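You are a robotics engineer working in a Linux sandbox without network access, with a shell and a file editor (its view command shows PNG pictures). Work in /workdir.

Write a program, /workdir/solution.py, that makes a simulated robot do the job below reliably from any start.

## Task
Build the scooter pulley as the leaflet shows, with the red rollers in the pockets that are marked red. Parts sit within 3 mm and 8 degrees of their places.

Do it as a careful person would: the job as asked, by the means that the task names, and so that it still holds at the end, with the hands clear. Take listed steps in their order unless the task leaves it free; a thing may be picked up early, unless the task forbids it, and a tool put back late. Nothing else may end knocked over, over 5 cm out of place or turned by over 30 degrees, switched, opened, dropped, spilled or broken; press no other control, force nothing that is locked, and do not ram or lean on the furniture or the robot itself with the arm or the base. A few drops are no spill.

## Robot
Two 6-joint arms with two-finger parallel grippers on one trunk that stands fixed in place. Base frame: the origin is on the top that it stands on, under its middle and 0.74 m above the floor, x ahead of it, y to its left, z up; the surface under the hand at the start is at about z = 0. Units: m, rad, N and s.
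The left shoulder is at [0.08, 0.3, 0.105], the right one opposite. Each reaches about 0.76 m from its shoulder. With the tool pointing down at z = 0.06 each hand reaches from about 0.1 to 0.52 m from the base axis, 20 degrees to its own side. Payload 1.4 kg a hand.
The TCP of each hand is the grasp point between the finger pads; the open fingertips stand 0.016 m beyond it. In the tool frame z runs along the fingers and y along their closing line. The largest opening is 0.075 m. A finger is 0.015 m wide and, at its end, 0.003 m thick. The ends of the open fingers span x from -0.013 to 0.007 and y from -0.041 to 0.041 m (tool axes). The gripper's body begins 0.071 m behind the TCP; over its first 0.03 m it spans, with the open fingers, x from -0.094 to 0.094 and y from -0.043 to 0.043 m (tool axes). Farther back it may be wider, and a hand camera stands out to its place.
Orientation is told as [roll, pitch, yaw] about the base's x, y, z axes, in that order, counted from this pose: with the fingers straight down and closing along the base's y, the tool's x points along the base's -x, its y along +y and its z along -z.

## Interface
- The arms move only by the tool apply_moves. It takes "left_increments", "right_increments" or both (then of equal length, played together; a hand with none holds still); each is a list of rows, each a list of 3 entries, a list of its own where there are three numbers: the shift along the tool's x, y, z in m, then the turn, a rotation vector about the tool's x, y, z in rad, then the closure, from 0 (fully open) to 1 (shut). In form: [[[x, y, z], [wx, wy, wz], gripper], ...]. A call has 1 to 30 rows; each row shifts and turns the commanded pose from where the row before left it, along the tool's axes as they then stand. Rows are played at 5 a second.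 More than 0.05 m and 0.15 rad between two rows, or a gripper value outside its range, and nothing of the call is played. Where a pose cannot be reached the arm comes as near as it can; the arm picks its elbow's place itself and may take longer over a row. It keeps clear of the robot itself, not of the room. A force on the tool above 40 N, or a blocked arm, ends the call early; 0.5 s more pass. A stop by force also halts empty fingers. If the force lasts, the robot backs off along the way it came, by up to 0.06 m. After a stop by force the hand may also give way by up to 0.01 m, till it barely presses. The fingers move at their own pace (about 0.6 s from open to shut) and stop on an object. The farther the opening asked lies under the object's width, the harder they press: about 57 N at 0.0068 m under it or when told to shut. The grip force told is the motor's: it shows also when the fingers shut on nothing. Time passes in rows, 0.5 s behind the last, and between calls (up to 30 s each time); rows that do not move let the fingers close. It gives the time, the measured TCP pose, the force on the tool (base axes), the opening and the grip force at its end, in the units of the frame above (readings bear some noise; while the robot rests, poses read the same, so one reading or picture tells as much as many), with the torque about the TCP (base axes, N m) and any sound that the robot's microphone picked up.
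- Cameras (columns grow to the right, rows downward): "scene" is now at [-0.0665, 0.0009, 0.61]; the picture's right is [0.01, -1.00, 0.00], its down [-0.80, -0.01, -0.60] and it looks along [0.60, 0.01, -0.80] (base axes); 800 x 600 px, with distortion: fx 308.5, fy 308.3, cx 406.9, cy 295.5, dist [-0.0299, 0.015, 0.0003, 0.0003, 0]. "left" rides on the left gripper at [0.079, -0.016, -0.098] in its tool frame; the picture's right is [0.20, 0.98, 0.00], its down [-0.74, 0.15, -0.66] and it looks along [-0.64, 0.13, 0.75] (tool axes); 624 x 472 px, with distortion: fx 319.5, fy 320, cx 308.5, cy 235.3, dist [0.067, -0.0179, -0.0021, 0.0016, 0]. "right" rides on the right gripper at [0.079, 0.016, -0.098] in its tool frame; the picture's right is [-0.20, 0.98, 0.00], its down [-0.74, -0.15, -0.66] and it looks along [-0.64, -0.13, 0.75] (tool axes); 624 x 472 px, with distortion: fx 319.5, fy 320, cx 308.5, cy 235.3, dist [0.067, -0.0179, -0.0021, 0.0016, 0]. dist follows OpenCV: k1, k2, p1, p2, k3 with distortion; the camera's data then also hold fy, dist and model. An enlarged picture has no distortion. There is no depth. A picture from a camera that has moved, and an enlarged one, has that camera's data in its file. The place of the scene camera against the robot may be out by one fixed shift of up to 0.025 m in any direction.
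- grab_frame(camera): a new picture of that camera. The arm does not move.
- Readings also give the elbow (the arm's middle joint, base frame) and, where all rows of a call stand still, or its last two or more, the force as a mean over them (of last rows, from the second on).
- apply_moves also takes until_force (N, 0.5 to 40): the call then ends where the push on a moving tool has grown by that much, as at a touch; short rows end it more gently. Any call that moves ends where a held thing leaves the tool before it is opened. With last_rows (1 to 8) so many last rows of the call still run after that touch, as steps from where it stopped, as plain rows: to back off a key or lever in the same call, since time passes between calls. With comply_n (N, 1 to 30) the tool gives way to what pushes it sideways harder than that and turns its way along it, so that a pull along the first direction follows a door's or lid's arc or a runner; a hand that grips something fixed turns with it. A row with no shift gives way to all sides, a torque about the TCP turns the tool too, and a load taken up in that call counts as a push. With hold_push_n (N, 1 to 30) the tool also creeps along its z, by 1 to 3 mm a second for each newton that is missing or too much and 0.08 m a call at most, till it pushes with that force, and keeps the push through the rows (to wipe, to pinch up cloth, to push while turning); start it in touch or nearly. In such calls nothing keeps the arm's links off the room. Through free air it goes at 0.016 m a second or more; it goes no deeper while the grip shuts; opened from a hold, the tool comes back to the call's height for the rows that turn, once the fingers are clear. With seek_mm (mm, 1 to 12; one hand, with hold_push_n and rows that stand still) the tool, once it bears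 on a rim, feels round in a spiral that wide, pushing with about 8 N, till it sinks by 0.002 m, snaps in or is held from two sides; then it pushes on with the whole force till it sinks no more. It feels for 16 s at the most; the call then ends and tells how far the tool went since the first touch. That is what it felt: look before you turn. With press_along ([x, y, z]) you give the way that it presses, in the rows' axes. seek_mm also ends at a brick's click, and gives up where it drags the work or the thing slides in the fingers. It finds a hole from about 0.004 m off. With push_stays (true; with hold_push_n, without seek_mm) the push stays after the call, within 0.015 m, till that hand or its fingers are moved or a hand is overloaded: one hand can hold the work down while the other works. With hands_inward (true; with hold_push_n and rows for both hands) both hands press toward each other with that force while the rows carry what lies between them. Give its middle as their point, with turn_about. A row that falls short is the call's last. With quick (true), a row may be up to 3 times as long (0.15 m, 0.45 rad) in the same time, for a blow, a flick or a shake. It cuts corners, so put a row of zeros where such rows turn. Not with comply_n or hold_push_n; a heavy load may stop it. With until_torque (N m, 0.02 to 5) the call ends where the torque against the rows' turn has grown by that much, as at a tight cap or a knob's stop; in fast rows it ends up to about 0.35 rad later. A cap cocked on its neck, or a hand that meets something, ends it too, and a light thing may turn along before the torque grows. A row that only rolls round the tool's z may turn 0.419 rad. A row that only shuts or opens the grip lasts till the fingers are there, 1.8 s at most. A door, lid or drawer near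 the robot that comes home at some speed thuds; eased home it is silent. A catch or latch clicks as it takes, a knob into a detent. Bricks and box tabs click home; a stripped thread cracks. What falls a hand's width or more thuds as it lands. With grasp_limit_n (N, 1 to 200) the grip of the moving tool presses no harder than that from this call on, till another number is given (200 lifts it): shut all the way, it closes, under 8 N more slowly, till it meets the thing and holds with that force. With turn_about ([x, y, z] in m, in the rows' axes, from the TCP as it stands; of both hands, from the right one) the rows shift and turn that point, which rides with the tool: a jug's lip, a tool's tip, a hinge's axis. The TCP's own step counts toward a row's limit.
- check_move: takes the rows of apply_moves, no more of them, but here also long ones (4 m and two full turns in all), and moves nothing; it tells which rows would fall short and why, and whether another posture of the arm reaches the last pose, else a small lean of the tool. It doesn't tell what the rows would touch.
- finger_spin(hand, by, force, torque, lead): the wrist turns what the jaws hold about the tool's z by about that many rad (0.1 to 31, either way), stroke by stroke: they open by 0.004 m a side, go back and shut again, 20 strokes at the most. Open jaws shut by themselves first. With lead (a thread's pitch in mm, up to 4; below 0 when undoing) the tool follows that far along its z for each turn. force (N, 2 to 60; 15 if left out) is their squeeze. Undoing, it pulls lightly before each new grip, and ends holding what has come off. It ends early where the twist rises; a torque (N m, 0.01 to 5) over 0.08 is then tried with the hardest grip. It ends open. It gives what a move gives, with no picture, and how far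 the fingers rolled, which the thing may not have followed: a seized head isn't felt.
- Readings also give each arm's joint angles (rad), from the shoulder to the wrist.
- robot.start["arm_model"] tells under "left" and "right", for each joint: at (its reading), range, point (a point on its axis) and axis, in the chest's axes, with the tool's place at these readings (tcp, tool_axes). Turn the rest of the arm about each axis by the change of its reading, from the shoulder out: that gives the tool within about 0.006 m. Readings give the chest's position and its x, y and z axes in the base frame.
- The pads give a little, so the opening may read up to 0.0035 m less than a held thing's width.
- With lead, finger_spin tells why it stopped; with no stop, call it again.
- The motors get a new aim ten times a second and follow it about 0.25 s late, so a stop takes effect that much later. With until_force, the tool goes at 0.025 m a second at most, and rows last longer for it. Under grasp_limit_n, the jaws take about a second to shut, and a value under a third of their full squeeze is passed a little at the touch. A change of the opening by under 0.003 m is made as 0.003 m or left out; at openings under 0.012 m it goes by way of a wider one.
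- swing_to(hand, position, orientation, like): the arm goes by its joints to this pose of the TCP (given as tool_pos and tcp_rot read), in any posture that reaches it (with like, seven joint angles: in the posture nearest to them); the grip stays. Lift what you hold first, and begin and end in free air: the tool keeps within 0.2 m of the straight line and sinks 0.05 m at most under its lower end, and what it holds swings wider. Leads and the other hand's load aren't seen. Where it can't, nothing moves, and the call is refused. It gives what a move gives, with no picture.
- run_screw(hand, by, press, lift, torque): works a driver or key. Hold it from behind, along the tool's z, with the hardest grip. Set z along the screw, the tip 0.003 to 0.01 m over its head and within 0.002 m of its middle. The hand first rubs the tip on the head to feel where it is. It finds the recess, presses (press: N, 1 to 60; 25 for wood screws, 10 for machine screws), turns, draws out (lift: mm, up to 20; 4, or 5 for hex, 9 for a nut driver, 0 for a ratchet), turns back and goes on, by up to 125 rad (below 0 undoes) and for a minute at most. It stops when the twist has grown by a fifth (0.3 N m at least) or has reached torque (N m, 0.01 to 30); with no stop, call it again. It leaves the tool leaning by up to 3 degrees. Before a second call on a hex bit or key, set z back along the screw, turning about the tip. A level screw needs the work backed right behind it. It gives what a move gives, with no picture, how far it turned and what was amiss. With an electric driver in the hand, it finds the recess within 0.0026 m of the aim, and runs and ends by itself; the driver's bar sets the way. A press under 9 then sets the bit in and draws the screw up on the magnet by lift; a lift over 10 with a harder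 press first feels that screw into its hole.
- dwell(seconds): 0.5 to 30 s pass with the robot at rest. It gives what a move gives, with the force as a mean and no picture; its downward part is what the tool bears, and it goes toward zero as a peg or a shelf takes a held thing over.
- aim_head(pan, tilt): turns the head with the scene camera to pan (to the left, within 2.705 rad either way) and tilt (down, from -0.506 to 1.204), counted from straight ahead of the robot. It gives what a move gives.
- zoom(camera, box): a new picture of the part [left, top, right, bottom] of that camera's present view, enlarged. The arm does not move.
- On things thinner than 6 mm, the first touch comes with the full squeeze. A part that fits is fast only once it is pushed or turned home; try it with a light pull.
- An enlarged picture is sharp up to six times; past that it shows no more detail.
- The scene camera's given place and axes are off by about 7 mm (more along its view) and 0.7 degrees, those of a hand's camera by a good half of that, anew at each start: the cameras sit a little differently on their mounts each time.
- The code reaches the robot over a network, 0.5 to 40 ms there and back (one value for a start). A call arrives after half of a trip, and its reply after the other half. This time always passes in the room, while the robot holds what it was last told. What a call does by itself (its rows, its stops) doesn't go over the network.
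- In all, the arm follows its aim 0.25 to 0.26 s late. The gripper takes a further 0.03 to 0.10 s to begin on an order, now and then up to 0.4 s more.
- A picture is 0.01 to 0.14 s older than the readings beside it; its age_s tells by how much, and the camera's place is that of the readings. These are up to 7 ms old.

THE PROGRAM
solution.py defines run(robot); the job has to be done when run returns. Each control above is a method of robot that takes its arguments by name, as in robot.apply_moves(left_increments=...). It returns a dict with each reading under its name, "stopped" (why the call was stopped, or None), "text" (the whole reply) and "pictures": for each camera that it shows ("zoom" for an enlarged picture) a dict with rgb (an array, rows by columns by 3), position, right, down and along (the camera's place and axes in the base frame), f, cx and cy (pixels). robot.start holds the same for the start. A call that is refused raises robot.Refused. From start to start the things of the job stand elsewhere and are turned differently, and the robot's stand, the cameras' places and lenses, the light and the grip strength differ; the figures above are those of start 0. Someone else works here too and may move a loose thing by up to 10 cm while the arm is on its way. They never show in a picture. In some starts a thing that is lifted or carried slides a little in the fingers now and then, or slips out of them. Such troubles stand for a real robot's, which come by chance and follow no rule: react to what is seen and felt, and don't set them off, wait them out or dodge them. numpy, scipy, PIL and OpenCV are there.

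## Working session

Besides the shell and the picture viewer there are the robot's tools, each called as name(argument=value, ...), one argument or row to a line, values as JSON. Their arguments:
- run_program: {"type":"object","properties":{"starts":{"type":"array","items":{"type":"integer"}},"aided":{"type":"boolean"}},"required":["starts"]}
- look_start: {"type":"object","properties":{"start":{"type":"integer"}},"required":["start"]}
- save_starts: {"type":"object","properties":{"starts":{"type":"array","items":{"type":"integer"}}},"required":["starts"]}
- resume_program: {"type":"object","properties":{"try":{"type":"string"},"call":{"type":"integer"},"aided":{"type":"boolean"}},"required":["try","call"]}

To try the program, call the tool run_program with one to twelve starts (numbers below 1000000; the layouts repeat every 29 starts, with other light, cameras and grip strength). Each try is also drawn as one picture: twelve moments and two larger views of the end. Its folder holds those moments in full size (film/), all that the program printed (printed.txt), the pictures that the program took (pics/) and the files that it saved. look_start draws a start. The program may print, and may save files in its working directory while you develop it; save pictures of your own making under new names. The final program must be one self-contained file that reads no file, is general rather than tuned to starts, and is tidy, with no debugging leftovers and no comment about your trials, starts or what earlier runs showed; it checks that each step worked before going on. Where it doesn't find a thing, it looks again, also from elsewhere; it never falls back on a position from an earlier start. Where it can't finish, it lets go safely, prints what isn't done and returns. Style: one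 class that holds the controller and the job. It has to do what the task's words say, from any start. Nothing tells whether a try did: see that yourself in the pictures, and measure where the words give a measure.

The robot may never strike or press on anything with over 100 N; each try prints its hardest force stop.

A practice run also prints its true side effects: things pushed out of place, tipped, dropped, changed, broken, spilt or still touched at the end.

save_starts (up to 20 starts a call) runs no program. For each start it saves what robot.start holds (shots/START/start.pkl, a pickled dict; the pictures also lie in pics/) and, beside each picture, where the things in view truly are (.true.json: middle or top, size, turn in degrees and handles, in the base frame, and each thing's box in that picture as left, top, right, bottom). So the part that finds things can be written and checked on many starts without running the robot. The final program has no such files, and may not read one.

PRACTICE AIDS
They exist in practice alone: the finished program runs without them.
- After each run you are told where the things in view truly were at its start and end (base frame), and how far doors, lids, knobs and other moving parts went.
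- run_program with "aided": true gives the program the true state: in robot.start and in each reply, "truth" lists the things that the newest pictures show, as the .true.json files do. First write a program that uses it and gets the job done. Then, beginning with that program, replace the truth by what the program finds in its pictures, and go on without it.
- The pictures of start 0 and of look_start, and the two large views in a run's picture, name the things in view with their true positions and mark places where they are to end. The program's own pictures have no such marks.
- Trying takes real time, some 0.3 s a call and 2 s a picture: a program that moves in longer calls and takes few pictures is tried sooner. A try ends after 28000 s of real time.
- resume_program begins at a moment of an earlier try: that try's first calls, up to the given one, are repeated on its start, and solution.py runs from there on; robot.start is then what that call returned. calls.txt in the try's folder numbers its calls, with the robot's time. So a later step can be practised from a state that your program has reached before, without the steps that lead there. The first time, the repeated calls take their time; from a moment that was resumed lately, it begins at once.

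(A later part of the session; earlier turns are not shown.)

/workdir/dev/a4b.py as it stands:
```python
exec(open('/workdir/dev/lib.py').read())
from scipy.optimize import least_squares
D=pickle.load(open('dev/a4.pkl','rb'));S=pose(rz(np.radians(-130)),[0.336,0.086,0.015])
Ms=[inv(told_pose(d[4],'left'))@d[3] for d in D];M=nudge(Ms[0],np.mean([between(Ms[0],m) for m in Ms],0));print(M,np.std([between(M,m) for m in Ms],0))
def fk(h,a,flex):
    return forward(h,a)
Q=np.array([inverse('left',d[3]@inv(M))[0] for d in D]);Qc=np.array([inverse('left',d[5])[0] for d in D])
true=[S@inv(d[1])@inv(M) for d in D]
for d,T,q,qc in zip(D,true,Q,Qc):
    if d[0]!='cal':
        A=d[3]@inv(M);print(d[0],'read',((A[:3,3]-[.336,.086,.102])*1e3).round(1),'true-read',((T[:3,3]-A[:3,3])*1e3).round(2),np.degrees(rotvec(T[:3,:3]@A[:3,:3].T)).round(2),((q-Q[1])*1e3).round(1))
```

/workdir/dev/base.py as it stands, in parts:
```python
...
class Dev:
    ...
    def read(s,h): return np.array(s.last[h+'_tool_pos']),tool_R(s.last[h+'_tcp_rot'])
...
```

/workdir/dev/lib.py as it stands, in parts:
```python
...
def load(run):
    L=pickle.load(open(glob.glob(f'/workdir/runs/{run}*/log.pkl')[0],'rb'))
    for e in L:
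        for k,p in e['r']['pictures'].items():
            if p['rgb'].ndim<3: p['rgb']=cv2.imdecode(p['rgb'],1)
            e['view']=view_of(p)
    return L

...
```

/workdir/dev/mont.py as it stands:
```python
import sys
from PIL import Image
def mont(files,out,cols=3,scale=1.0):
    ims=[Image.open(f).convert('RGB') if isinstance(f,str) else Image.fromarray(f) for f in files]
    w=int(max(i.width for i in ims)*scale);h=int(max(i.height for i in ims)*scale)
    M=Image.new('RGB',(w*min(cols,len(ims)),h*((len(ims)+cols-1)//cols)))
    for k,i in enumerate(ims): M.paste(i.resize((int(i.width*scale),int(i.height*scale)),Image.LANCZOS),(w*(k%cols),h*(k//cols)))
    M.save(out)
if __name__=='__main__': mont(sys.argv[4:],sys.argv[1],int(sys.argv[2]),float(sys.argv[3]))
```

```bash
cd /workdir && cat src/10_geometry.py src/15_arm.py src/20_shapes.py
```

```text
# ---------------------------------------------------------------- poses

def rot(v):
    """Rotation matrix of a rotation vector."""
    return cv2.Rodrigues(np.asarray(v, float))[0]


def rotvec(R):
    return Rotation.from_matrix(R).as_rotvec()


def rx(a):
    return rot([a, 0, 0])


def ry(a):
    return rot([0, a, 0])


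def rz(a):
    return rot([0, 0, a])


def pose(R=None, p=(0, 0, 0)):
    T = np.eye(4)
    if R is not None:
        T[:3, :3] = R
    T[:3, 3] = p
    return T


def inv(T):
    return pose(T[:3, :3].T, -T[:3, :3].T @ T[:3, 3])


def apply(T, points):
    return np.asarray(points, float) @ T[:3, :3].T + T[:3, 3]


def nudge(T, d):
    """T shifted by d[:3] and turned by d[3:], both in its own axes."""
    return T @ pose(rot(d[3:]), d[:3])


def between(A, B):
    """The nudge that takes A to B."""
    D = inv(A) @ B
    return np.r_[D[:3, 3], rotvec(D[:3, :3])]


def shifted(T, d):
    """T shifted by d in the outer frame."""
    return pose(None, d) @ T


def yaw_of(T):
    return np.arctan2(T[1, 0], T[0, 0])


def wrap(angle, period=2 * np.pi):
    return (angle + period / 2) % period - period / 2


def unit(v):
    return v / np.maximum(np.linalg.norm(v, axis=-1, keepdims=True), 1e-12)


# ---------------------------------------------------------------- the arm's geometry
# Six angles, zero with the upper arm upright, the forearm level and the tool pointing down:
# turn about z, three pitches about y, a lean about x and the roll about z.

SIDE = {"left": 1, "right": -1}
AXES = (2, 1, 1, 1, 0, 2)
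LINKS = np.array([[0.06, 0.3, 0.105], [0.02, 0, 0], [0, 0, 0.264], [0.245, 0, 0.06], [0, 0, -0.074], [0, 0, 0]])
TOOL = pose(np.diag([-1.0, 1.0, -1.0]), [-0.044, 0, -0.1663])
LOWEST = np.array([-2.5, -1.535, -1.535, -3.106, -1.535, -2.059])
HIGHEST = np.array([2.5, 2.059, 1.483, -0.035, 1.535, 2.059])


def axis_turns(axis, angles):
    i, j = (axis + 1) % 3, (axis + 2) % 3
    T = np.zeros(np.shape(angles) + (4, 4))
    T[..., axis, axis] = T[..., 3, 3] = 1
    T[..., i, i] = T[..., j, j] = np.cos(angles)
    T[..., j, i] = np.sin(angles)
    T[..., i, j] = -T[..., j, i]
    return T


def link_frames(hand, angles):
    """The frames of the six links and of the tool, in the base frame."""
    frames, T = [], np.eye(4)
    for k, axis in enumerate(AXES):
        step = axis_turns(axis, np.asarray(angles)[..., k])
        step[..., :3, 3] = LINKS[k] * [1, SIDE[hand], 1]
        T = T @ step
        frames.append(T)
    return frames + [T @ TOOL]


def forward(hand, angles):
    return link_frames(hand, angles)[-1]


def inverse(hand, T):
    """The angles for tool poses, and how far (rad) they stay inside the limits; below zero: out of reach."""
    W = np.asarray(T) @ inv(TOOL)
    w = W[..., :3, 3] - LINKS[0] * [1, SIDE[hand], 1]
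    turn = np.arctan2(w[..., 1], w[..., 0])
    M = axis_turns(2, -turn)[..., :3, :3] @ W[..., :3, :3]
    pitch = np.arctan2(M[..., 0, 2], M[..., 2, 2])
    lean = -np.arcsin(np.clip(M[..., 1, 2], -1, 1))
    roll = np.arctan2(M[..., 1, 0], M[..., 1, 1])
    out = np.hypot(w[..., 0], w[..., 1]) - LINKS[1, 0] - LINKS[4, 2] * np.sin(pitch)
    up = w[..., 2] - LINKS[4, 2] * np.cos(pitch)
    upper, fore = np.linalg.norm(LINKS[2:4], axis=1)
    cosine = (out ** 2 + up ** 2 - upper ** 2 - fore ** 2) / (2 * upper * fore)
    bend = np.arccos(np.clip(cosine, -1, 1))
    shoulder = np.arctan2(out, up) - np.arctan2(fore * np.sin(bend), upper + fore * np.cos(bend))
    elbow = bend - np.arctan2(LINKS[3, 0], LINKS[3, 2])
    angles = np.stack([turn, shoulder, elbow, pitch - shoulder - elbow, lean, roll], -1)
    room = np.minimum(angles - LOWEST, HIGHEST - angles).min(-1)
    return angles, np.minimum(room, 3 * (0.99 - cosine))


def jacobian(hand, angles):
    """How each joint shifts the TCP and turns the tool, in the base's axes."""
    frames = link_frames(hand, angles)
    axes = np.array([T[:3, axis] for T, axis in zip(frames, AXES)])
    arms = frames[-1][:3, 3] - np.array([T[:3, 3] for T in frames[:6]])
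    return np.c_[np.cross(axes, arms), axes].T


def told_pose(state, hand):
    R = Rotation.from_euler("xyz", state[hand + "_tcp_rot"]).as_matrix()
    return pose(R @ TOOL[:3, :3], state[hand + "_tool_pos"])


def upright(yaw):
    """The tool's axes when it points straight down."""
    return rz(yaw) @ TOOL[:3, :3]


# ---------------------------------------------------------------- shapes
# A shape has faces (triangles that hide things), lines (segments that show in a picture)
# and barrels (rising profiles of radius and z, of which only the silhouette shows).

def shape(faces=(), lines=(), barrels=()):
    return Record(faces=np.reshape(faces, (-1, 3, 3)), lines=np.reshape(lines, (-1, 2, 3)),
                  barrels=list(barrels))


def joined(*shapes):
    return shape(np.concatenate([s.faces for s in shapes]), np.concatenate([s.lines for s in shapes]),
                 [b for s in shapes for b in s.barrels])


def moved(T, s):
    return shape(apply(T, s.faces), apply(T, s.lines), s.barrels)


def around(s, count):
    return joined(*[moved(pose(rz(2 * np.pi * k / count)), s) for k in range(count)])


def path(points, closed=False):
    points = np.asarray(points, float)
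    lines = np.stack([points, np.roll(points, -1, 0)], 1)
    return shape(lines=lines if closed else lines[:-1])


def arc(radius, z, start=0.0, end=2 * np.pi, count=72):
    a = np.linspace(start, end, count + 1)
    return np.c_[radius * np.cos(a), radius * np.sin(a), np.full(len(a), z)]


def strip(a, b):
    """The surface between two rows of points."""
    a, b = np.asarray(a, float), np.asarray(b, float)
    return shape(np.r_[np.stack([a[:-1], a[1:], b[1:]], 1), np.stack([a[:-1], b[1:], b[:-1]], 1)])


def fan(points):
    return shape([[points[0], a, b] for a, b in zip(points[1:-1], points[2:])])


def block(x, y, z, lined=True):
    low = np.array([[x[0], y[0], z[0]], [x[1], y[0], z[0]], [x[1], y[1], z[0]], [x[0], y[1], z[0]]])
    high = low + [0, 0, z[1] - z[0]]
    solid = joined(fan(low), fan(high), strip(np.r_[low, low[:1]], np.r_[high, high[:1]]))
    if not lined:
        return solid
    return joined(solid, path(low, True), path(high, True), shape(lines=np.stack([low, high], 1)))


def turned(profile, count=24):
    """The surface that a profile of (radius, z) sweeps about z."""
    rings = [arc(r, z, count=count) for r, z in profile]
    return joined(*[strip(a, b) for a, b in zip(rings, rings[1:])])


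def circles(*rings):
    return joined(*[path(arc(r, z)) for r, z in rings])


def in_metres(s):
    return shape(s.faces / 1000, s.lines / 1000, [np.array(b) / 1000 for b in s.barrels])
```

```bash
cd /workdir && cat src/30_vision.py dev/lib.py dev/head.py dev/base2.py dev/mk.sh
```

```text
# ---------------------------------------------------------------- pictures

def view_of(picture):
    """A picture with its lens, and the camera's pose as the robot tells it."""
    axes = np.column_stack([picture["right"], picture["down"], picture["along"]])
    return Record(rgb=picture["rgb"], f=np.array([picture["f"], picture.get("fy", picture["f"])]),
                  centre=np.array([picture["cx"], picture["cy"]]) - PIXEL_MIDDLE,
                  dist=np.asarray(picture.get("dist", np.zeros(5)), float),
                  size=np.array(picture["rgb"].shape[1::-1]),
                  told=pose(Rotation.from_matrix(axes).as_matrix(), picture["position"]), slopes={})


def project(view, points):
    """Pixels of points that are given in the camera's axes."""
    points = np.asarray(points, float)
    x, y = np.moveaxis(points[..., :2] / np.maximum(points[..., 2:], 1e-3), -1, 0)
    k1, k2, p1, p2, _ = view.dist
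    r2 = np.minimum(x * x + y * y, 3.0)
    radial = 1 + k1 * r2 + k2 * r2 * r2
    u = x * radial + 2 * p1 * x * y + p2 * (r2 + 2 * x * x)
    v = y * radial + 2 * p2 * x * y + p1 * (r2 + 2 * y * y)
    return np.stack([u, v], -1) * view.f + view.centre


def rays(view, pixels):
    """Directions, in the camera's axes, of the lines of sight through pixels."""
    flat = (np.reshape(pixels, (-1, 1, 2)) - view.centre) / view.f
    flat = cv2.undistortPoints(flat, np.eye(3), view.dist)[:, 0]
    return np.c_[flat, np.ones(len(flat))]


def onto_level(view, camera, pixels, z):
    """Where the lines of sight through pixels meet the level z."""
    d = rays(view, pixels) @ camera[:3, :3].T
    return camera[:3, 3] + d * ((z - camera[2, 3]) / np.minimum(d[:, 2], -1e-3))[:, None]


def inside(view, pixels, margin=0.0):
    return np.all((pixels >= margin) & (pixels <= view.size - 1 - margin), -1)


def sample(image, pixels):
    pixels = np.asarray(pixels, np.float32)
    return cv2.remap(image, pixels[..., 0], pixels[..., 1], cv2.INTER_LINEAR, borderMode=cv2.BORDER_REPLICATE)


def slopes(view, blur):
    """How brightness and two hues change along the columns and the rows, in units of the grain."""
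    if blur not in view.slopes:
        r, g, b = np.moveaxis(np.log(view.rgb.astype(np.float32) + 25), -1, 0)
        image = cv2.GaussianBlur(np.dstack([(r + 2 * g + b) / 4, 0.8 * (r - b), 0.8 * (r + b - 2 * g)]), (0, 0), blur)
        gx, gy = (cv2.Sobel(image, cv2.CV_32F, i, 1 - i) for i in (1, 0))
        grain = np.median(np.sqrt((gx[::3, ::3] ** 2 + gy[::3, ::3] ** 2).sum(-1))) + 0.02 / blur
        view.slopes[blur] = gx / grain, gy / grain
    return view.slopes[blur]


def hidden(points, faces, slack=0.0006):
    """Which points lie behind a face; all in the camera's axes."""
    out = np.zeros(len(points), bool)
    faces = faces[(faces[:, :, 2] > 0.005).all(1)]
    if not len(faces) or not len(points):
        return out
    a, b, c = faces.transpose(1, 0, 2)
    sides = np.stack([np.cross(b, c), np.cross(c, a), np.cross(a, b)])
    volume = np.einsum("ij,ij->i", a, sides[0])
    keep = np.abs(volume) > 1e-13
    sides = (sides[:, keep] / volume[keep, None]).astype(np.float32)
    near = (points - slack * unit(points)).astype(np.float32)
    w = sides @ near.T
    return ((w.min(0) > 0) & (w.sum(0) > 1)).any(0)


def silhouette(profile, eye):
    """The lines along which a round body turns away from the eye."""
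    far, side = max(np.hypot(eye[0], eye[1]), 1e-6), np.arctan2(eye[1], eye[0])
    (r, z), (dr, dz) = profile[:-1].T, np.diff(profile, axis=0).T
    half = np.arccos(np.clip((dz * r + dr * (eye[2] - z)) / (np.maximum(dz, 1e-9) * far), -1, 1))
    lines = []
    for a in (side + half, side - half):
        for k in range(len(half)):
            if 0 < half[k] < np.pi:
                lines.append([[[q * np.cos(a[k]), q * np.sin(a[k]), h] for q, h in profile[k:k + 2]]])
            if k and half[k] != half[k - 1]:
                lines.append(path(arc(r[k], z[k], a[k - 1], a[k], 24)).lines)
    return lines


def outline(s, eye, step):
    """Points and directions along the lines of a shape, as seen from eye; in the shape's axes."""
    lines = np.concatenate([s.lines] + [line for profile in s.barrels for line in silhouette(profile, eye)])
    along = lines[:, 1] - lines[:, 0]
    length = np.linalg.norm(along, axis=1)
    ends = np.cumsum(length)
    at = np.arange(step / 2, ends[-1], step)
    i = np.searchsorted(ends, at)
    return lines[i, 1] - along[i] * ((ends[i] - at) / length[i])[:, None], along[i] / length[i, None]


def seen_outline(view, s, T, screens, step):
    """The part of the outline that shows when the shape stands at T in the camera's axes."""
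    points, along = outline(s, inv(T)[:3, 3], step)
    there = apply(T, points)
    keep = inside(view, project(view, there), 4) & (there[:, 2] > 0.02)
    keep &= np.linalg.norm(np.cross(unit(there), along @ T[:3, :3].T), axis=1) > 0.25
    keep[keep] = ~hidden(there[keep], apply(T, s.faces))
    if screens is not None:
        keep[keep] = ~hidden(there[keep], screens)
    return points[keep], along[keep]


def pixels_and_normals(view, T, points, along):
    pixels = project(view, apply(T, points))
    tangent = unit(project(view, apply(T, points + 1e-4 * along)) - pixels)
    return pixels, np.c_[tangent[:, 1], -tangent[:, 0]]


def edge_strength(view, blur, pixels, normals):
    """How much the picture looks like an edge across the normals, in units of the grain."""
    gx, gy = (sample(g, pixels) for g in slopes(view, blur))
    nx, ny = normals[..., :1, None], normals[..., 1:, None]
    across = np.linalg.norm(gx * nx + gy * ny, axis=-1)
    lengthwise = np.linalg.norm(gx * ny - gy * nx, axis=-1)
    return np.maximum(across - lengthwise, 0)


def edge_peaks(view, blur, pixels, normals, reach):
    """Offsets of the edges along each normal, and their weights."""
    offsets = np.linspace(-reach, reach, 41)
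    e = edge_strength(view, blur, pixels[:, None] + offsets[None, :, None] * normals[:, None], normals)
    left, mid, right = e[:, :-2], e[:, 1:-1], e[:, 2:]
    peak = (mid >= left) & (mid > right)
    bend = np.where(peak, 2 * mid - left - right, 1)
    at = offsets[1:-1] + np.where(peak, (right - left) / (2 * bend), 0) * (offsets[1] - offsets[0])
    return at, peak * mid ** 2 / (mid ** 2 + 4) * np.sqrt(np.minimum(mid, 25) / 4)


def fit_pose(view, s, T, prior, screens=None, spreads=(0.0012, 0.0007, 0.0004, 0.00025), step=0.0008):
    """Moves a shape from T (camera's axes) till its lines lie on the picture's edges.

    prior is the information matrix of a nudge from T. The result holds the pose, the
    information that the picture gave and the share of the outline that found an edge.
    """
    start = T
    scale = view.f[0] / T[2, 3]
    result = Record(T=T, info=np.zeros((6, 6)), share=0.0, count=0, misfit=np.inf)
    for spread in spreads:
        sigma = max(spread * scale, 0.7)
        blur = 1.0 if sigma < 2.2 else 1.6 if sigma < 5 else 3.0
        points, along = seen_outline(view, s, T, screens, step)
        if len(points) < 12:
            return result
        pixels, normals = pixels_and_normals(view, T, points, along)
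        at, weight = edge_peaks(view, blur, pixels, normals, 3.5 * sigma)
        J = np.stack([((project(view, apply(nudge(T, d), points)) - pixels) * normals).sum(1) / 1e-5
                      for d in 1e-5 * np.eye(6)], 1)
        off, d = between(start, T), np.zeros(6)
        for _ in range(8):
            gap = at - (J @ d)[:, None]
            w = weight * np.exp(-0.5 * (gap / sigma) ** 2)
            total = w.sum(1)
            trust = total / (total + 0.25)
            pull = (w * gap).sum(1) / (total + 1e-9)
            info = (J.T * trust) @ J / (EDGE_NOISE * sigma) ** 2
            d += np.linalg.solve(info + prior, J.T @ (trust * pull) / (EDGE_NOISE * sigma) ** 2 - prior @ (off + d))
        T = nudge(T, d)
    moved_by = between(start, T)
    return Record(T=T, info=info, share=float(trust.mean()), count=len(points), misfit=float(moved_by @ prior @ moved_by),
                  points=points, along=along, trust=trust, pull=pull)


def loose(shift, turn):
    """Information matrix for spreads of a shift (m) and a turn (rad); each one number or three."""
    return np.diag(1 / np.r_[np.broadcast_to(shift, 3), np.broadcast_to(turn, 3)] ** 2)


def edge_maps(view, blur):
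    """For twelve directions of the normal, how edge-like each pixel is, from 0 to 1."""
    if ("maps", blur) not in view.slopes:
        gx, gy = slopes(view, blur)
        xx, xy, yy = (gx * gx).sum(-1), (gx * gy).sum(-1), (gy * gy).sum(-1)
        turns = np.arange(12) * np.pi / 12
        across = [np.sqrt(np.abs(c * c * xx + 2 * c * s * xy + s * s * yy))
                  for c, s in zip(np.cos(turns).tolist(), np.sin(turns).tolist())]
        edges = [np.maximum(across[k] - across[k - 6], 0) for k in range(12)]
        view.slopes["maps", blur] = [np.pad((e / (e + 4))[1:-1, 1:-1], 1) for e in edges]
    return view.slopes["maps", blur]


def edge_score(view, pitch, pixels, normals):
    """Mean edge-likeness of an outline (rows) in each of many placings (columns) that lie pitch pixels apart."""
    maps = edge_maps(view, 1.0 if pitch < 1.5 else 1.6 if pitch < 3 else 3.0)
    turn = np.round(np.arctan2(normals[:, 1], normals[:, 0]) / np.pi * 12).astype(int) % 12
    return sum(sample(maps[k], pixels[turn == k]).sum(0) for k in np.unique(turn)) / len(pixels)


def slide_search(view, s, T, reach, screens=None, step=0.001, grid=0.0005):
    """Slides the outline over the picture, up to reach (m) each way: the best pose and its score."""
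    points, along = seen_outline(view, s, T, screens, step)
    if len(points) < 12:
        return T, 0.0
    scale = view.f[0] / T[2, 3]
    pixels, normals = pixels_and_normals(view, T, points, along)
    pitch = max(grid * scale, 1.0)
    line = np.arange(-reach * scale, reach * scale + pitch, pitch)
    shifts = np.stack(np.meshgrid(line, line), -1).reshape(-1, 2)
    score = edge_score(view, pitch, pixels[:, None] + shifts[None], normals)
    sight = unit(rays(view, project(view, T[:3, 3]) + shifts[np.argmax(score)])[0])
    return pose(T[:3, :3], sight * np.linalg.norm(T[:3, 3])), float(score.max())


import numpy as np, cv2, pickle, json, sys, glob, os
from types import SimpleNamespace as Record
from scipy.spatial.transform import Rotation
from PIL import Image
np.set_printoptions(precision=4,suppress=True,linewidth=200)
PIXEL_MIDDLE=0.5; EDGE_NOISE=2.0
for _f in ('10_geometry','15_arm','20_shapes','30_vision'): exec(open(f'/workdir/src/{_f}.py').read())
exec(open('/workdir/dev/mont.py').read().split("if __name__")[0])
def draw(view,s,T,img=None,col=(0,255,0),screens=None,step=0.0004,up=1):
    img=cv2.resize(view.rgb,None,fx=up,fy=up,interpolation=cv2.INTER_CUBIC) if img is None else img
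    p,a=seen_outline(view,s,T,screens,step)
    for u,v in (project(view,apply(T,p))+.5)*up-.5: img[int(round(v)),int(round(u))]=col
    return img
def shape_fit(build,par,free,views,poses,spreads=(0.0015,0.001,0.0006,0.0004,0.00025,0.00018),screens=None,prior=None,sd=1.0,step=0.0006,group=None,extra=None):
    """joint fit of shape parameters (mm) and poses"""
    par=dict(par);poses=list(poses);n=len(free);p0=dict(par);T0=list(poses)
    group=group or list(range(len(views)));extra=extra or [{}]*len(views)
    prior=loose(0.02,0.2) if prior is None else prior
    for spread in spreads:
      for rep in range(2):
        data=[]
        for i,v in enumerate(views):
            T=poses[group[i]]
            if i==0 or extra[i]!=extra[i-1]: s=build(**par,**extra[i]); ds=[build(**{**par,k:par[k]+1e-3},**extra[i]) for k in free]
            sigma=max(spread*v.f[0]/T[2,3],0.7);blur=1.0 if sigma<2.2 else 1.6 if sigma<5 else 3.0
            eye=inv(T)[:3,3]
            def alll(s):
                return np.concatenate([s.lines] + [line for profile in s.barrels for line in silhouette(profile, eye)])
            L=alll(s);ln=np.linalg.norm(L[:,1]-L[:,0],axis=1);ends=np.cumsum(ln);at=np.arange(step/2,ends[-1],step);j=np.searchsorted(ends,at);t=((ends[j]-at)/ln[j])[:,None]
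            P=lambda L:L[j,1]*(1-t)+L[j,0]*t
            pts=P(L);al=unit(L[j,1]-L[j,0]);there=apply(T,pts)
            k=inside(v,project(v,there),4)&(np.linalg.norm(np.cross(unit(there),al@T[:3,:3].T),axis=1)>0.25)
            k[k]=~hidden(there[k],apply(T,s.faces))
            if screens is not None and screens[i] is not None: k[k]=~hidden(there[k],screens[i])
            px,nm=pixels_and_normals(v,T,pts[k],al[k]);a,w=edge_peaks(v,blur,px,nm,3.5*sigma)
            J=np.zeros((k.sum(),n+6*len(poses)))
            for m,d in enumerate(ds): J[:,m]=((project(v,apply(T,P(alll(d))[k]))-px)*nm).sum(1)/1e-3
            for m,d in enumerate(1e-5*np.eye(6)): J[:,n+6*group[i]+m]=((project(v,apply(nudge(T,d),pts[k]))-px)*nm).sum(1)/1e-5
            data.append((J,a,w,np.full(len(J),sigma)))
        J,a,w0,sg=[np.concatenate(x) for x in zip(*data)]
        import scipy.linalg as sl
        PR=sl.block_diag(np.eye(n)/sd**2,*[prior]*len(poses));off=np.concatenate([[par[k]-p0[k] for k in free]]+[between(A,B) for A,B in zip(T0,poses)])
        d=np.zeros(J.shape[1])
        for _ in range(8):
            gap=a-(J@d)[:,None];w=w0*np.exp(-.5*(gap/sg[:,None])**2);tot=w.sum(1);tr=tot/(tot+.25);pull=(w*gap).sum(1)/(tot+1e-9)
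            H=(J.T*(tr/sg**2/4))@J+PR;d+=np.linalg.solve(H,J.T@(tr*pull/sg**2/4)-PR@(off+d))
        for m,k in enumerate(free): par[k]+=d[m]
        poses=[nudge(T,d[n+6*i:n+6*i+6]) for i,T in enumerate(poses)]
    sdv=np.sqrt(np.diag(np.linalg.inv(H)))[:n]
    print(', '.join(f'{k}={par[k]:.2f}({e:.2f})' for k,e in zip(free,sdv)),'share',tr.mean().round(3),'rms px',np.sqrt((tr*pull**2).sum()/tr.sum()).round(2))
    return par,poses
def blobs_red(view):
    x=view.rgb.astype(float);m=((x[...,0]>1.9*x[...,1])&(x[...,0]>1.9*x[...,2])&(x[...,0]>80)).astype(np.uint8)
    n,l,st,c=cv2.connectedComponentsWithStats(m);return [c[i] for i in range(1,n) if st[i,4]>30]
def load(run):
    L=pickle.load(open(glob.glob(f'/workdir/runs/{run}*/log.pkl')[0],'rb'))
    for e in L:
        for k,p in e['r']['pictures'].items():
            if p['rgb'].ndim<3: p['rgb']=cv2.imdecode(p['rgb'],1)
            e['view']=view_of(p)
    return L

import inspect
def defaults(f): return {k:float(v.default) for k,v in inspect.signature(f).parameters.items() if k!='gap'}
import numpy as np, cv2, pickle, gzip
from types import SimpleNamespace as Record
from scipy.spatial.transform import Rotation
np.set_printoptions(precision=4,suppress=True,linewidth=200)
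PIXEL_MIDDLE=0.5; EDGE_NOISE=2.0
class Dev:
    def __init__(s,robot):
        s.r=robot; s.last=robot.start; s.log=[]
        s.cmd={h:told_pose(s.last,h) for h in SIDE}; s.grip={h:0. for h in SIDE}
        s.view={k:view_of(p) for k,p in robot.start['pictures'].items()}
        s.mount={h:inv(s.cmd[h])@s.view[h].told for h in SIDE}
    def call(s,name,tag='',**kw):
        r=getattr(s.r,name)(**kw)
        if 'left_tool_pos' in r: s.last=r
        rr={k:v for k,v in r.items() if k!='pictures'}
        rr['pictures']={k:{**p,'rgb':cv2.imencode('.png',p['rgb'])[1]} for k,p in r['pictures'].items()}
        s.log.append(dict(name=name,tag=tag,kw=kw,r=rr,state={k:v for k,v in s.last.items() if k not in('pictures','truth')},cmd=dict(s.cmd)))
        if any('reach' in k or 'short' in k for k in r): print('SHORT',tag,[ (k,v) for k,v in r.items() if 'reach' in k or 'short' in k])
        return r
    def play(s,h,Ts,tag='',**kw):
        for i in range(0,len(Ts),30):
            rows=[]
            for T in Ts[i:i+30]:
                d=between(s.cmd[h],T); s.cmd[h]=T; rows.append([d[:3].tolist(),d[3:].tolist(),s.grip[h]])
            r=s.call('apply_moves',tag,**{h+'_increments':rows},**kw)
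        return r
    def jline(s,h,T0,T,step=0.03):
        a0=inverse(h,T0)[0];a1,m=inverse(h,T)
        assert m>0,('unreachable',T[:3,3],a1,m)
        for n in range(1,200):
            Ts=list(forward(h,a0+np.linspace(0,1,n+1)[:,None]*(a1-a0)))
            D=np.array([between(A,B) for A,B in zip(Ts,Ts[1:])])
            if np.linalg.norm(D[:,:3],axis=1).max()<step and np.linalg.norm(D[:,3:],axis=1).max()<0.14: return Ts[1:]
    def move(s,h,T,still=0,tag='',step=0.03,**kw):
        return s.play(h,s.jline(h,s.cmd[h],T,step)+[T]*still,tag,**kw)
    def err(s,h,T=None):
        A=told_pose(s.last,h);T=s.cmd[h] if T is None else T
        return np.r_[(A[:3,3]-T[:3,3])*1e3,np.degrees(rotvec(A[:3,:3]@T[:3,:3].T))]
    def zoom(s,cam,P,size,tag=''):
        v=s.view[cam];C=v.told if cam=='scene' else told_pose(s.last,cam)@s.mount[cam]
        q=apply(inv(C),P);u=project(v,q);half=v.size/2*np.clip(size/q[2]*v.f[0]/v.size[1],1/6,1)
        u=np.clip(u,half,v.size-half)
        return view_of(s.call('zoom',tag,camera=cam,box=[int(x) for x in np.r_[u-half,u+half]])['pictures']['zoom'])
    def save(s): pickle.dump(s.log,open('log.pkl','wb'))
#!/bin/sh
cd /workdir; cat dev/head.py src/10_geometry.py src/15_arm.py src/20_shapes.py src/30_vision.py dev/base2.py "$@" > solution.py
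```

```bash
cd /workdir && cat dev/fit2.py dev/fit_parts.py dev/mont.py; cat dev/a4c.py
```

```text
exec(open('/workdir/dev/lib.py').read())
from scipy.optimize import least_squares
L=load('007');L6=load('006')
def sheave(ro=52,rc=51.85,ri=47.67,zr=23.8,zw=22.1,hw=7.67,ho=16.1,hc=15.2,hi=12.4,zh=26.9,p0=38,p1=49.8,pt=1.78,pz=43,m0=47.08,m1=52.04,mw=6.88,mz=24.5,kr=28.97,kz=10.6,rw=47.5):
    a=np.arcsin(hw/rw); x=np.sqrt(rw**2-hw**2); apex=np.array([hw/np.tan(np.pi/6),hw,zw])
    wedge=np.array([[x,hw,zw],apex,rz(np.pi/3)@[x,-hw,zw]])
    sector=joined(path(wedge),strip(wedge,wedge*[1,1,0]+[0,0,4]),fan(np.r_[[apex],arc(ri,zw,a,np.pi/3-a,4)]),path([[kr,-hw,kz],[kr,hw,kz]]))
    post=moved(pose(rz(np.pi/6)),block((p0,p1),(-pt,pt),(zw,pz)))
    mark=path([[m0,-mw,mz],[m1,-mw,mz],[m1,mw,mz],[m0,mw,mz]],True)
    g=np.arcsin((mw+1)/ri)
    rim=joined(path(arc(rc,zr,g,2*np.pi/3-g,24)),path(arc(ri,zr,g,2*np.pi/3-g,24)))
    body=joined(turned([(rc,4),(rc,zr),(ri,zr),(ri,zw)]),turned([(ho,4),(ho,zh-.9),(hc,zh),(hi,zh),(hi,4)],16),circles((hc,zh),(hi,zh)))
    return in_metres(joined(around(sector,6),around(joined(post,mark,rim),3),body))
def roller(R=9,l=7,c=1):
    p=[(0,-l),(R-c,-l),(R,c-l),(R,l-c),(R-c,l),(0,l)]
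    return in_metres(joined(turned(p,20),shape(barrels=[p])))
def boss(R=12,h=28,rc=11.2,c=0.8,ri=7.9):
    p=[(0,0),(R-c,0),(R,c),(R,h-c)]
    return in_metres(joined(turned(p[1:]+[(rc,h),(ri,h),(ri,0)],20),circles((rc,h),(ri,h)),shape(barrels=[p])))
def fingers(gap=75,xf=2,zt=16,xb=-10.5,zb=15.5,xc=-41,zc=-26,xd=1.5,t0=2.7,zk=-10.8,t1=7.6,t2=16.9,zd=-33,ia=0,ib=0,ic=1,id=1.5):
    out=[]
    for sg in(1,-1):
        P=lambda x,t,z:np.array([x,sg*(gap/2+t),z]);xk=xf+(xd-xf)*(zt-zk)/(zt-zd)
        A,B,C,D=P(xf,ia,zt),P(xb,ib,zb),P(xc,ic,zc),P(xd,id,zd);A2,K2,D2=P(xf,t0,zt),P(xk,t1,zk),P(xd,t2,zd)
        out+=[path([D,A,B,C]),path([A,A2,K2,D2]),fan([D,A,B,C]),fan([D,A,A2,K2,D2]),fan([C,B,A2,K2,D2])]
    return in_metres(joined(*out))
exec('def go'+open('dev/fit_parts.py').read().split('def go')[1].split("if __name__")[0])
o=go(roller,[e for e in L if e['tag']=='roller'],pose(rz(np.radians(-130))@ry(np.pi/2),[.4,.267,.024]),['l','c'])[:2]
o+=go(boss,[e for e in L if e['tag']=='boss'],pose(None,[.476,.033,.015]),['rc','ri','c'],sd=.2)
D=[d for d in pickle.load(open('dev/a4.pkl','rb')) if d[0]=='cal'];E=[e for e in L6 if e['tag']=='cal']
P0=[pose(d[1][:3,:3],d[1][:3,3]*1.011) for d in D]
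par,poses=shape_fit(sheave,defaults(sheave),[k for k in defaults(sheave) if k not in('ro','p0','pz','rw','ho')],[e['view'] for e in E],P0,spreads=(.0005,.0003,.0002,.00015),step=.001)
S=pose(rz(np.radians(-130)),[0.336,0.086,0.015]);M=inv(told_pose(D[0][4],'left'))@D[0][3]
exec('def grav'+open('dev/a4c.py').read().split('def grav')[1].split('for name')[0])
QQ=np.array([inverse('left',told_pose(d[4],'left'))[0] for d in D]);G=np.array([grav(q) for q in QQ])
def res(x):
    res.r=np.array([between(forward('left',q),nudge(S,x[18:24])@inv(pose(T[:3,:3],T[:3,3]*(1+x[24])))@inv(nudge(M,x[12:18]))) for q,T in zip(QQ+x[:6]+G*x[6:12],poses)])
    return np.r_[(res.r/([.0005]*3+[.002]*3)).ravel(),x[:6]/.04,x[6:12]/.05,x[12:15]/.004,x[15:18]/.008,x[18:21]/.005,x[21:23]/.003,x[23]/.006,x[24]/.05]
r=least_squares(res,np.zeros(25));x=r.x;res(x);print((res.r.std(0)*1e3).round(2),(x[:24]*1e3).reshape(4,6).round(1),'scale',x[24],np.sqrt(np.linalg.inv(r.jac.T@r.jac)[24,24]))
E=[e for e in L6 if e['tag'] in('finger','fingerw')]
views=[e['view'] for e in E];T0=inv(M);T,sc=slide_search(views[1],fingers(),T0,0.008)
par,poses=shape_fit(fingers,defaults(fingers),['xb','xc','t0','zk','t1','t2','ia','ib','ic','id','xd'],views,[T],group=[0]*10,extra=[dict(gap=e['state']['left_finger_gap']*1e3) for e in E],prior=loose(.005,.005),sd=2,spreads=(.001,.0006,.0004,.0002))
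print('finger',between(T0,poses[0])*1e3,'armcal',between(T0,inv(nudge(M,x[12:18])))*1e3)
mont(o,'pics/m1.png',5)
# leaflet and board
def leaflet(w=210,y0=-96.5,z0=0,y1=30,z1=265): return in_metres(path([[-w,y0,z0],[w,y0,z0],[w,y1,z1],[-w,y1,z1]],True))
views=[];poses=[]
for s in(0,1,2,7,8,11,13,16):
    st=pickle.load(open(f'shots/{s}/start.pkl','rb'));v=view_of(st['pictures']['scene']);TT={t['name']:t for t in json.load(open(f'shots/{s}/pics/000_scene.true.json'))['things']}
    W=lambda n,z:pose(rz(np.radians(TT[n]['yaw'])),TT[n]['centre'][:2]+[z])
    B=in_metres(path([[-360,-140,0],[360,-140,0],[360,140,0],[-360,140,0]],True))
    T,_=slide_search(v,B,inv(v.told)@W('pulley board',.015),.04,step=.005);T=fit_pose(v,B,T,loose(.02,.02),spreads=(.008,.004,.002),step=.005).T
    C=W('pulley board',.015)@inv(T);Lf=inv(C)@W('leaflet',0)
    sc=[slide_search(v,leaflet(y1=y),Lf,.005,step=.005)[1] for y in range(-20,100,4)]
    print(s,((C[:3,3]-v.told[:3,3])*1e3).round(0),'y1',range(-20,100,4)[np.argmax(sc)],round(max(sc),2))
exec(open('/workdir/dev/lib.py').read())
L=load('007');L4=load('004');L6=load('006')
def shoe(w=8,x0=-6.5,x1=6.5,xb=-3.5,s=2.5,h=15,hf=5,wf=5,f0=-6.5,f1=6.5):
    def u(x0,x1,w,z): return np.array([[x0,-w,z],[x1,-w,z],[x1,-s,z],[xb,-s,z],[xb,s,z],[x1,s,z],[x1,w,z],[x0,w,z]])
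    out=[]
    for a,b,ww,z0,z1 in((x0,x1,w,hf,h),(f0,f1,wf,0,hf)):
        lo,hi=u(a,b,ww,z0),u(a,b,ww,z1)
        out+=[path(lo,True),shape(lines=np.stack([lo,hi],1)),block((a,xb),(-ww,ww),(z0,z1),False),block((xb,b),(s,ww),(z0,z1),False),block((xb,b),(-ww,-s),(z0,z1),False)]
    return in_metres(joined(path(u(x0,x1,w,h),True),*out))
def plate(R=46,t=3,nw=5.5,nr=34,ho=12,hc=11.3,hi=7.5,h=15):
    a=np.arcsin(nw/R);x=R*np.cos(a)
    edge=lambda z:np.r_[[[x,-nw,z],[nr,-nw,z],[nr,nw,z]],arc(R,z,a,2*np.pi/3-a,24)]
    coarse=np.r_[0:3,3:28:4]
    third=joined(path(edge(t)),path(edge(0)),strip(edge(0)[coarse],edge(t)[coarse]),fan(np.r_[[[0,0,t]],edge(t)[1:3]]),fan(np.r_[[[0,0,t]],[[nr,nw,t]],[rz(2*np.pi/3)@[nr,-nw,t]]]),fan(np.r_[edge(t)[coarse[2:]],[rz(2*np.pi/3)@[nr,-nw,t]]]))
    return in_metres(joined(around(third,3),turned([(ho,t),(ho,h-.7),(hc,h),(hi,h),(hi,0)],16),circles((hc,h),(hi,h),(ho,t)),shape(barrels=[(ho,t,h-.7)])))
def roller(R=9,l=7,lc=6,rc=8.1):
    return in_metres(joined(turned([(0,-l),(rc,-l),(R,-lc),(R,lc),(rc,l),(0,l)],20),circles((rc,l),(rc,-l),(R,lc),(R,-lc)),shape(barrels=[(R,-lc,lc)])))
def boss(R=12,h=28,rc=11,zc=27,ri=7.5,zb=0.8):
    return in_metres(joined(turned([(R,0),(R,zc),(rc,h),(ri,h),(ri,0)],20),circles((rc,h),(ri,h),(R,zc),(R,zb)),shape(barrels=[(R,zb,zc)])))
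def fingers(gap=75,xf=2,zt=7,xb=-7,zb=6,xc=-45,zc=-35,xd=2,t0=2.5,zk=-14,t1=6,t2=24,zd=-42):
    out=[]
    for sg in(1,-1):
        P=lambda x,t,z:np.array([x,sg*(gap/2+t),z]);xk=xf+(xd-xf)*(zt-zk)/(zt-zd)
        A,B,C,D=P(xf,0,zt),P(xb,0,zb),P(xc,0,zc),P(xd,0,zd);A2,K2,D2=P(xf,t0,zt),P(xk,t1,zk),P(xd,t2,zd)
        out+=[path([D,A,B,C]),path([A,A2,K2,D2]),fan([D,A,B,C]),fan([D,A,A2,K2,D2]),fan([C,B,A2,K2,D2])]
    return in_metres(joined(*out))
def go(f,E,S,free,**kw):
    views=[e['view'] for e in E];poses=[]
    for v in views:
        T,sc=slide_search(v,f(),inv(v.told)@S,0.02,step=0.001);poses.append(fit_pose(v,f(),T,loose(.005,.04),spreads=(.002,.0012,.0007)).T)
    par,poses=shape_fit(f,defaults(f),free,views,poses,prior=loose(.01,.05),spreads=(.0008,.0005,.0003,.0002,.00013),**kw)
    print(np.array([((v.told@T)[:3,3]-S[:3,3])*1e3 for v,T in zip(views,poses)]).round(1).tolist())
    out=[]
    for v,T in zip(views,poses):
        c=project(v,apply(T,f().lines.reshape(-1,3))).mean(0).astype(int);im=np.pad(draw(v,f(**par),T),((160,160),(160,160),(0,0)));out.append(im[c[1]:c[1]+320,c[0]:c[0]+320])
    return out
if __name__=='__main__':
    o=go(shoe,[e for e in L4+L if e['tag']=='shoe' and e['name']=='zoom'],pose(rz(np.radians(131)),[.201,-.049,.015]),['x0','x1','xb','s','h','hf','wf','f1'])
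    o+=go(plate,[e for e in L if e['tag']=='plate'],pose(rz(np.radians(-100)),[.528,.232,.022]),['t','nw','nr','ho','hc','hi','h'])[:3]
    o+=go(roller,[e for e in L if e['tag']=='roller'],pose(rz(np.radians(-130))@ry(np.pi/2),[.4,.267,.024]),['l','lc','rc'])
    o+=go(boss,[e for e in L if e['tag']=='boss'],pose(None,[.476,.033,.015]),['rc','zc','ri','zb'])
    mont(o,'pics/m1.png',5)
    E=[e for e in L6 if e['tag'] in('finger','fingerw')][:8];H=[e for e in L if e['tag']=='hand']
    views=[e['view'] for e in E+H];T0=inv(views[0].told)@told_pose(E[0]['state'],'left')
    T,sc=slide_search(views[1],fingers(),T0,0.008);print(sc)
    Ts=[slide_search(H[k]['view'],fingers(),inv(H[k]['view'].told)@told_pose(H[k]['state'],'left'),0.03)[0] for k in(1,3)]
    par,poses=shape_fit(fingers,defaults(fingers),['xb','zb','xc','xd','t0','zk','t1','t2'],views[:8],[T],group=[0]*8,extra=[dict(gap=e['state']['left_finger_gap']*1e3) for e in E],prior=loose(.005,.008),sd=4,spreads=(.003,.002,.001,.0006,.0004,.0002))
    print(between(T0,poses[0])*1e3)
    g=lambda x:(255*(x/255.)**0.6).astype(np.uint8)
    mont([g(draw(views[k],fingers(gap=E[k]['state']['left_finger_gap']*1e3,**par),poses[0])) for k in(0,1,5,7)],'pics/m2.png',2)
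import sys
from PIL import Image
def mont(files,out,cols=3,scale=1.0):
    ims=[Image.open(f).convert('RGB') if isinstance(f,str) else Image.fromarray(f) for f in files]
    w=int(max(i.width for i in ims)*scale);h=int(max(i.height for i in ims)*scale)
    M=Image.new('RGB',(w*min(cols,len(ims)),h*((len(ims)+cols-1)//cols)))
    for k,i in enumerate(ims): M.paste(i.resize((int(i.width*scale),int(i.height*scale)),Image.LANCZOS),(w*(k%cols),h*(k//cols)))
    M.save(out)
if __name__=='__main__': mont(sys.argv[4:],sys.argv[1],int(sys.argv[2]),float(sys.argv[3]))
exec(open('/workdir/dev/a4b.py').read().split('for d,T,q')[0])
for d,T in list(zip(D,true))[16:29]:
    A=told_pose(d[4],'left');B=d[3]@inv(M);print(d[0],'true-state',((T[:3,3]-A[:3,3])*1e3).round(2),'cam-state',((B[:3,3]-A[:3,3])*1e3).round(2),(rotvec(B[:3,:3]@A[:3,:3].T)*1e3).round(1))
def qa(s):
    q=np.array(s['left_joint angles']);return np.array([-q[0],q[1],q[3]-np.pi/2,q[4]-np.pi/2,q[5]-np.pi/2,q[6]])
Qj=np.array([qa(d[4]) for d in D]);Qs=np.array([inverse('left',told_pose(d[4],'left'))[0] for d in D])
print('fk(joints)-state',np.std([between(told_pose(d[4],'left'),forward('left',q)) for d,q in zip(D,Qj)],0)*1e3)
print('fk(joints)-cam',np.std([between(d[3]@inv(M),forward('left',q)) for d,q in zip(D,Qj)],0)*1e3)
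def grav(q):
    F=link_frames('left',q);m=[(1,[0,0,.13],1.47),(2,[.12,0,.055],0.98),(3,[.03,0,-.06],.47),(4,[0,0,-.03],.4),(5,[0,0,-.09],.6)]
    return np.array([sum(np.cross(apply(F[i],c)-F[k][:3,3],[0,0,-9.81*w])@F[k][:3,AXES[k]] for i,c,w in m if i>=k) for k in range(6)])
for name,QQ in (('cam',Q),('state',Qs),('mean',(Q+Qs)/2)):
  G=np.array([grav(q) for q in QQ]);lag=np.tanh((Qc-QQ)/0.002)
  for mode in (0,1,2):
    def res(x):
        Qt=QQ+x[:6]+G*x[6:12]*(mode>0)+lag*x[12:18]*(mode>1)
        Ss=nudge(S,x[24:30])
        r=np.array([between(forward('left',q),Ss@inv(d[1])@inv(nudge(M,x[18:24]))) for q,d in zip(Qt,D)])
        res.r=r
        return np.r_[(r/([.0005]*3+[.002]*3)).ravel(),x[:6]/.04,x[6:12]/.05,x[12:18]/.01,x[18:21]/.004,x[21:24]/.008,x[24:27]/.0005,x[27:29]/.001,x[29]/.006]
    x=least_squares(res,np.zeros(30)).x;res(x);print(name,mode,'rms',(res.r.std(0)*1e3).round(2))
    if name=='state':print((x*1e3).reshape(5,6).round(1))
```

View /workdir/start0/pics/000_scene.png

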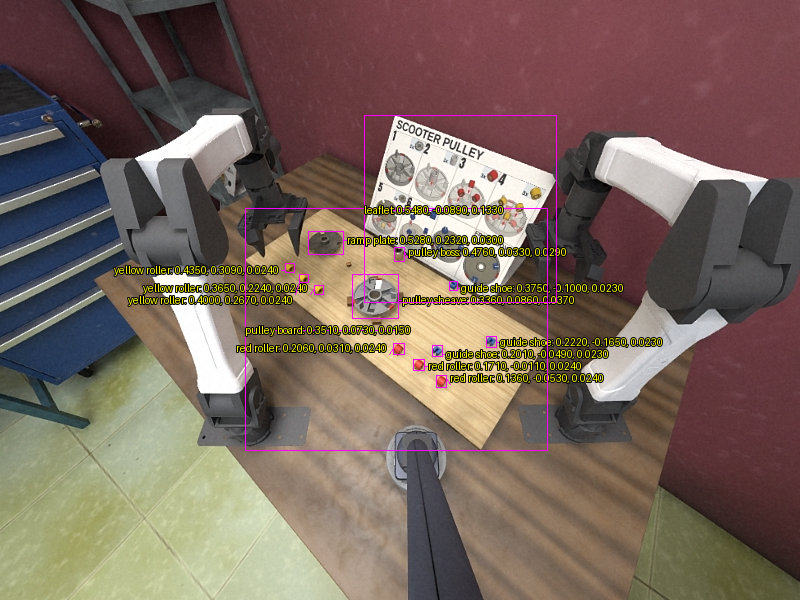

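```bash
cd /workdir && ls pics runs/*; cat shots/0/pics/000_scene.true.json | head -c 2500; python -c "
exec(open('dev/lib.py').read())
for r in ('003','004','006','007'):
    L=load(r)
    import collections
    print(r,collections.Counter((e['tag'],e['name']) for e in L if 'view' in e))
L=load('007');L6=load('006')
ims=[[e for e in L if e['tag']==t and 'view' in e][0]['view'].rgb for t in ('roller','boss','shoe','plate','hand')]+[[e for e in L6 if e['tag']=='cal'][0]['view'].rgb]
mont([cv2.resize(i,(624,472)) for i in ims],'pics/m1.png',3,0.8)
"
```

```text
pics:
m1.png
m2.png
m3.png
mont0.png
mont12.png
mont18.png
mont6.png

runs/002_start0:
calls.txt
film.png
pics
printed.txt
solution.py

runs/003_start0:
calls.txt
film.png
log.pkl
pics
printed.txt
solution.py

runs/004_start0:
calls.txt
film.png
log.pkl
printed.txt
solution.py

runs/005_start0:
calls.txt
film
film.png
log.pkl
pics
printed.txt
solution.py

runs/006_start0:
calls.txt
film
film.png
log.pkl
pics
printed.txt
solution.py

runs/007_start0:
calls.txt
film
film.png
log.pkl
pics
printed.txt
solution.py
{"time_s": 0.0, "things": [{"name": "red roller", "centre": [0.206, 0.031, 0.024], "size": [0.018, 0.018, 0.014], "yaw": -40.0, "tilt": 90, "foot_top_z": [0.015, 0.033], "box": [393, 343, 404, 354]}, {"name": "yellow roller", "centre": [0.365, 0.224, 0.024], "size": [0.018, 0.018, 0.014], "yaw": -40.0, "tilt": 90, "foot_top_z": [0.015, 0.033], "box": [314, 285, 323, 294]}, {"name": "red roller", "centre": [0.171, -0.011, 0.024], "size": [0.018, 0.018, 0.014], "yaw": -40.0, "tilt": 90, "foot_top_z": [0.015, 0.033], "box": [413, 359, 424, 370]}, {"name": "yellow roller", "centre": [0.4, 0.267, 0.024], "size": [0.018, 0.018, 0.014], "yaw": -40.0, "tilt": 90, "foot_top_z": [0.015, 0.033], "box": [299, 274, 308, 282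]}, {"name": "red roller", "centre": [0.136, -0.053, 0.024], "size": [0.018, 0.018, 0.014], "yaw": -40.0, "tilt": 90, "foot_top_z": [0.015, 0.033], "box": [436, 375, 446, 387]}, {"name": "yellow roller", "centre": [0.435, 0.309, 0.024], "size": [0.018, 0.018, 0.014], "yaw": -40.0, "tilt": 90, "foot_top_z": [0.015, 0.033], "box": [285, 263, 294, 272]}, {"name": "pulley boss", "centre": [0.476, 0.033, 0.029], "size": [0.024, 0.024, 0.028], "yaw": 7.0, "tilt": 0, "foot_top_z": [0.015, 0.043], "box": [394, 247, 404, 261]}, {"name": "ramp plate", "centre": [0.528, 0.232, 0.03], "size": [0.092, 0.092, 0.015], "yaw": -130.0, "tilt": 0, "foot_top_z": [0.022, 0.037], "box": [308, 231, 343, 254]}, {"name": "guide shoe", "centre": [0.201, -0.049, 0.023], "size": [0.013, 0.016, 0.015], "yaw": 131.0, "tilt": 0, "foot_top_z": [0.015, 0.03], "box": [432, 345, 442, 356]}, {"name": "guide shoe", "centre": [0.375, -0.1, 0.023], "size": [0.013, 0.016, 0.015], "yaw": 52.0, "tilt": 0, "foot_top_z": [0.015, 0.03], "box": [449, 281, 457, 290]}, {"name": "guide shoe", "centre": [0.222, -0.165, 0.023], "size": [0.013, 0.016, 0.015], "yaw": 139.0, "tilt": 0, "foot_top_z": [0.015, 0.03], "box": [486, 336, 496, 347]}, {"name": "pulley sheave", "centre": [0.336, 0.086, 0.037], "size": [0.104, 0.104, 0.043], "yaw": -130.0, "tilt": 0, "foot_top_z": [0.015, 0.058], "box": [352, 274, 398, 318]}, {"name": "pulley board", "centre": [0.351, 0.073, 0.015], "size": [0.72, 0.28, 0.029], "yaw": -130.0, "tilt": 0, "foot_top_z": [0.0, 0.029], "box": [245, 208, 547, 450]}, {"name": "leaflet", "centre": [0.548, -0.089, 0.133], "size": [0.42, 0.193, 0.265], "yaw": -130.0, "tilt": 0, "foot_top_z": [0.0, 0.265], "box": [364, 115, 556, 302]}]}003 Counter({('', 'zoom'): 8, ('', 'grab_frame'): 4})
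004 Counter({('sheave', 'grab_frame'): 5, ('sheave', 'zoom'): 5, ('hand', 'zoom'): 5, ('shoe', 'grab_frame'): 4, ('shoe', 'zoom'): 4, ('plate', 'grab_frame'): 2, ('plate', 'zoom'): 2, ('roller', 'grab_frame'): 2, ('roller', 'zoom'): 2, ('boss', 'grab_frame'): 1, ('boss', 'zoom'): 1})
006 Counter({('wide', 'grab_frame'): 24, ('cal', 'zoom'): 24, ('arc', 'zoom'): 5, ('fingerw', 'grab_frame'): 5, ('finger', 'zoom'): 5, ('hyst0', 'zoom'): 4, ('hyst1', 'zoom'): 4, ('hyst2', 'zoom'): 4, ('hyst3', 'zoom'): 4, ('hyst4', 'zoom'): 4, ('hyst5', 'zoom'): 4})
007 Counter({('rest', 'zoom'): 10, ('plate', 'zoom'): 4, ('roller', 'zoom'): 4, ('hand', 'zoom'): 4, ('boss', 'zoom'): 3, ('red', 'zoom'): 2, ('shoe', 'zoom'): 1})
```

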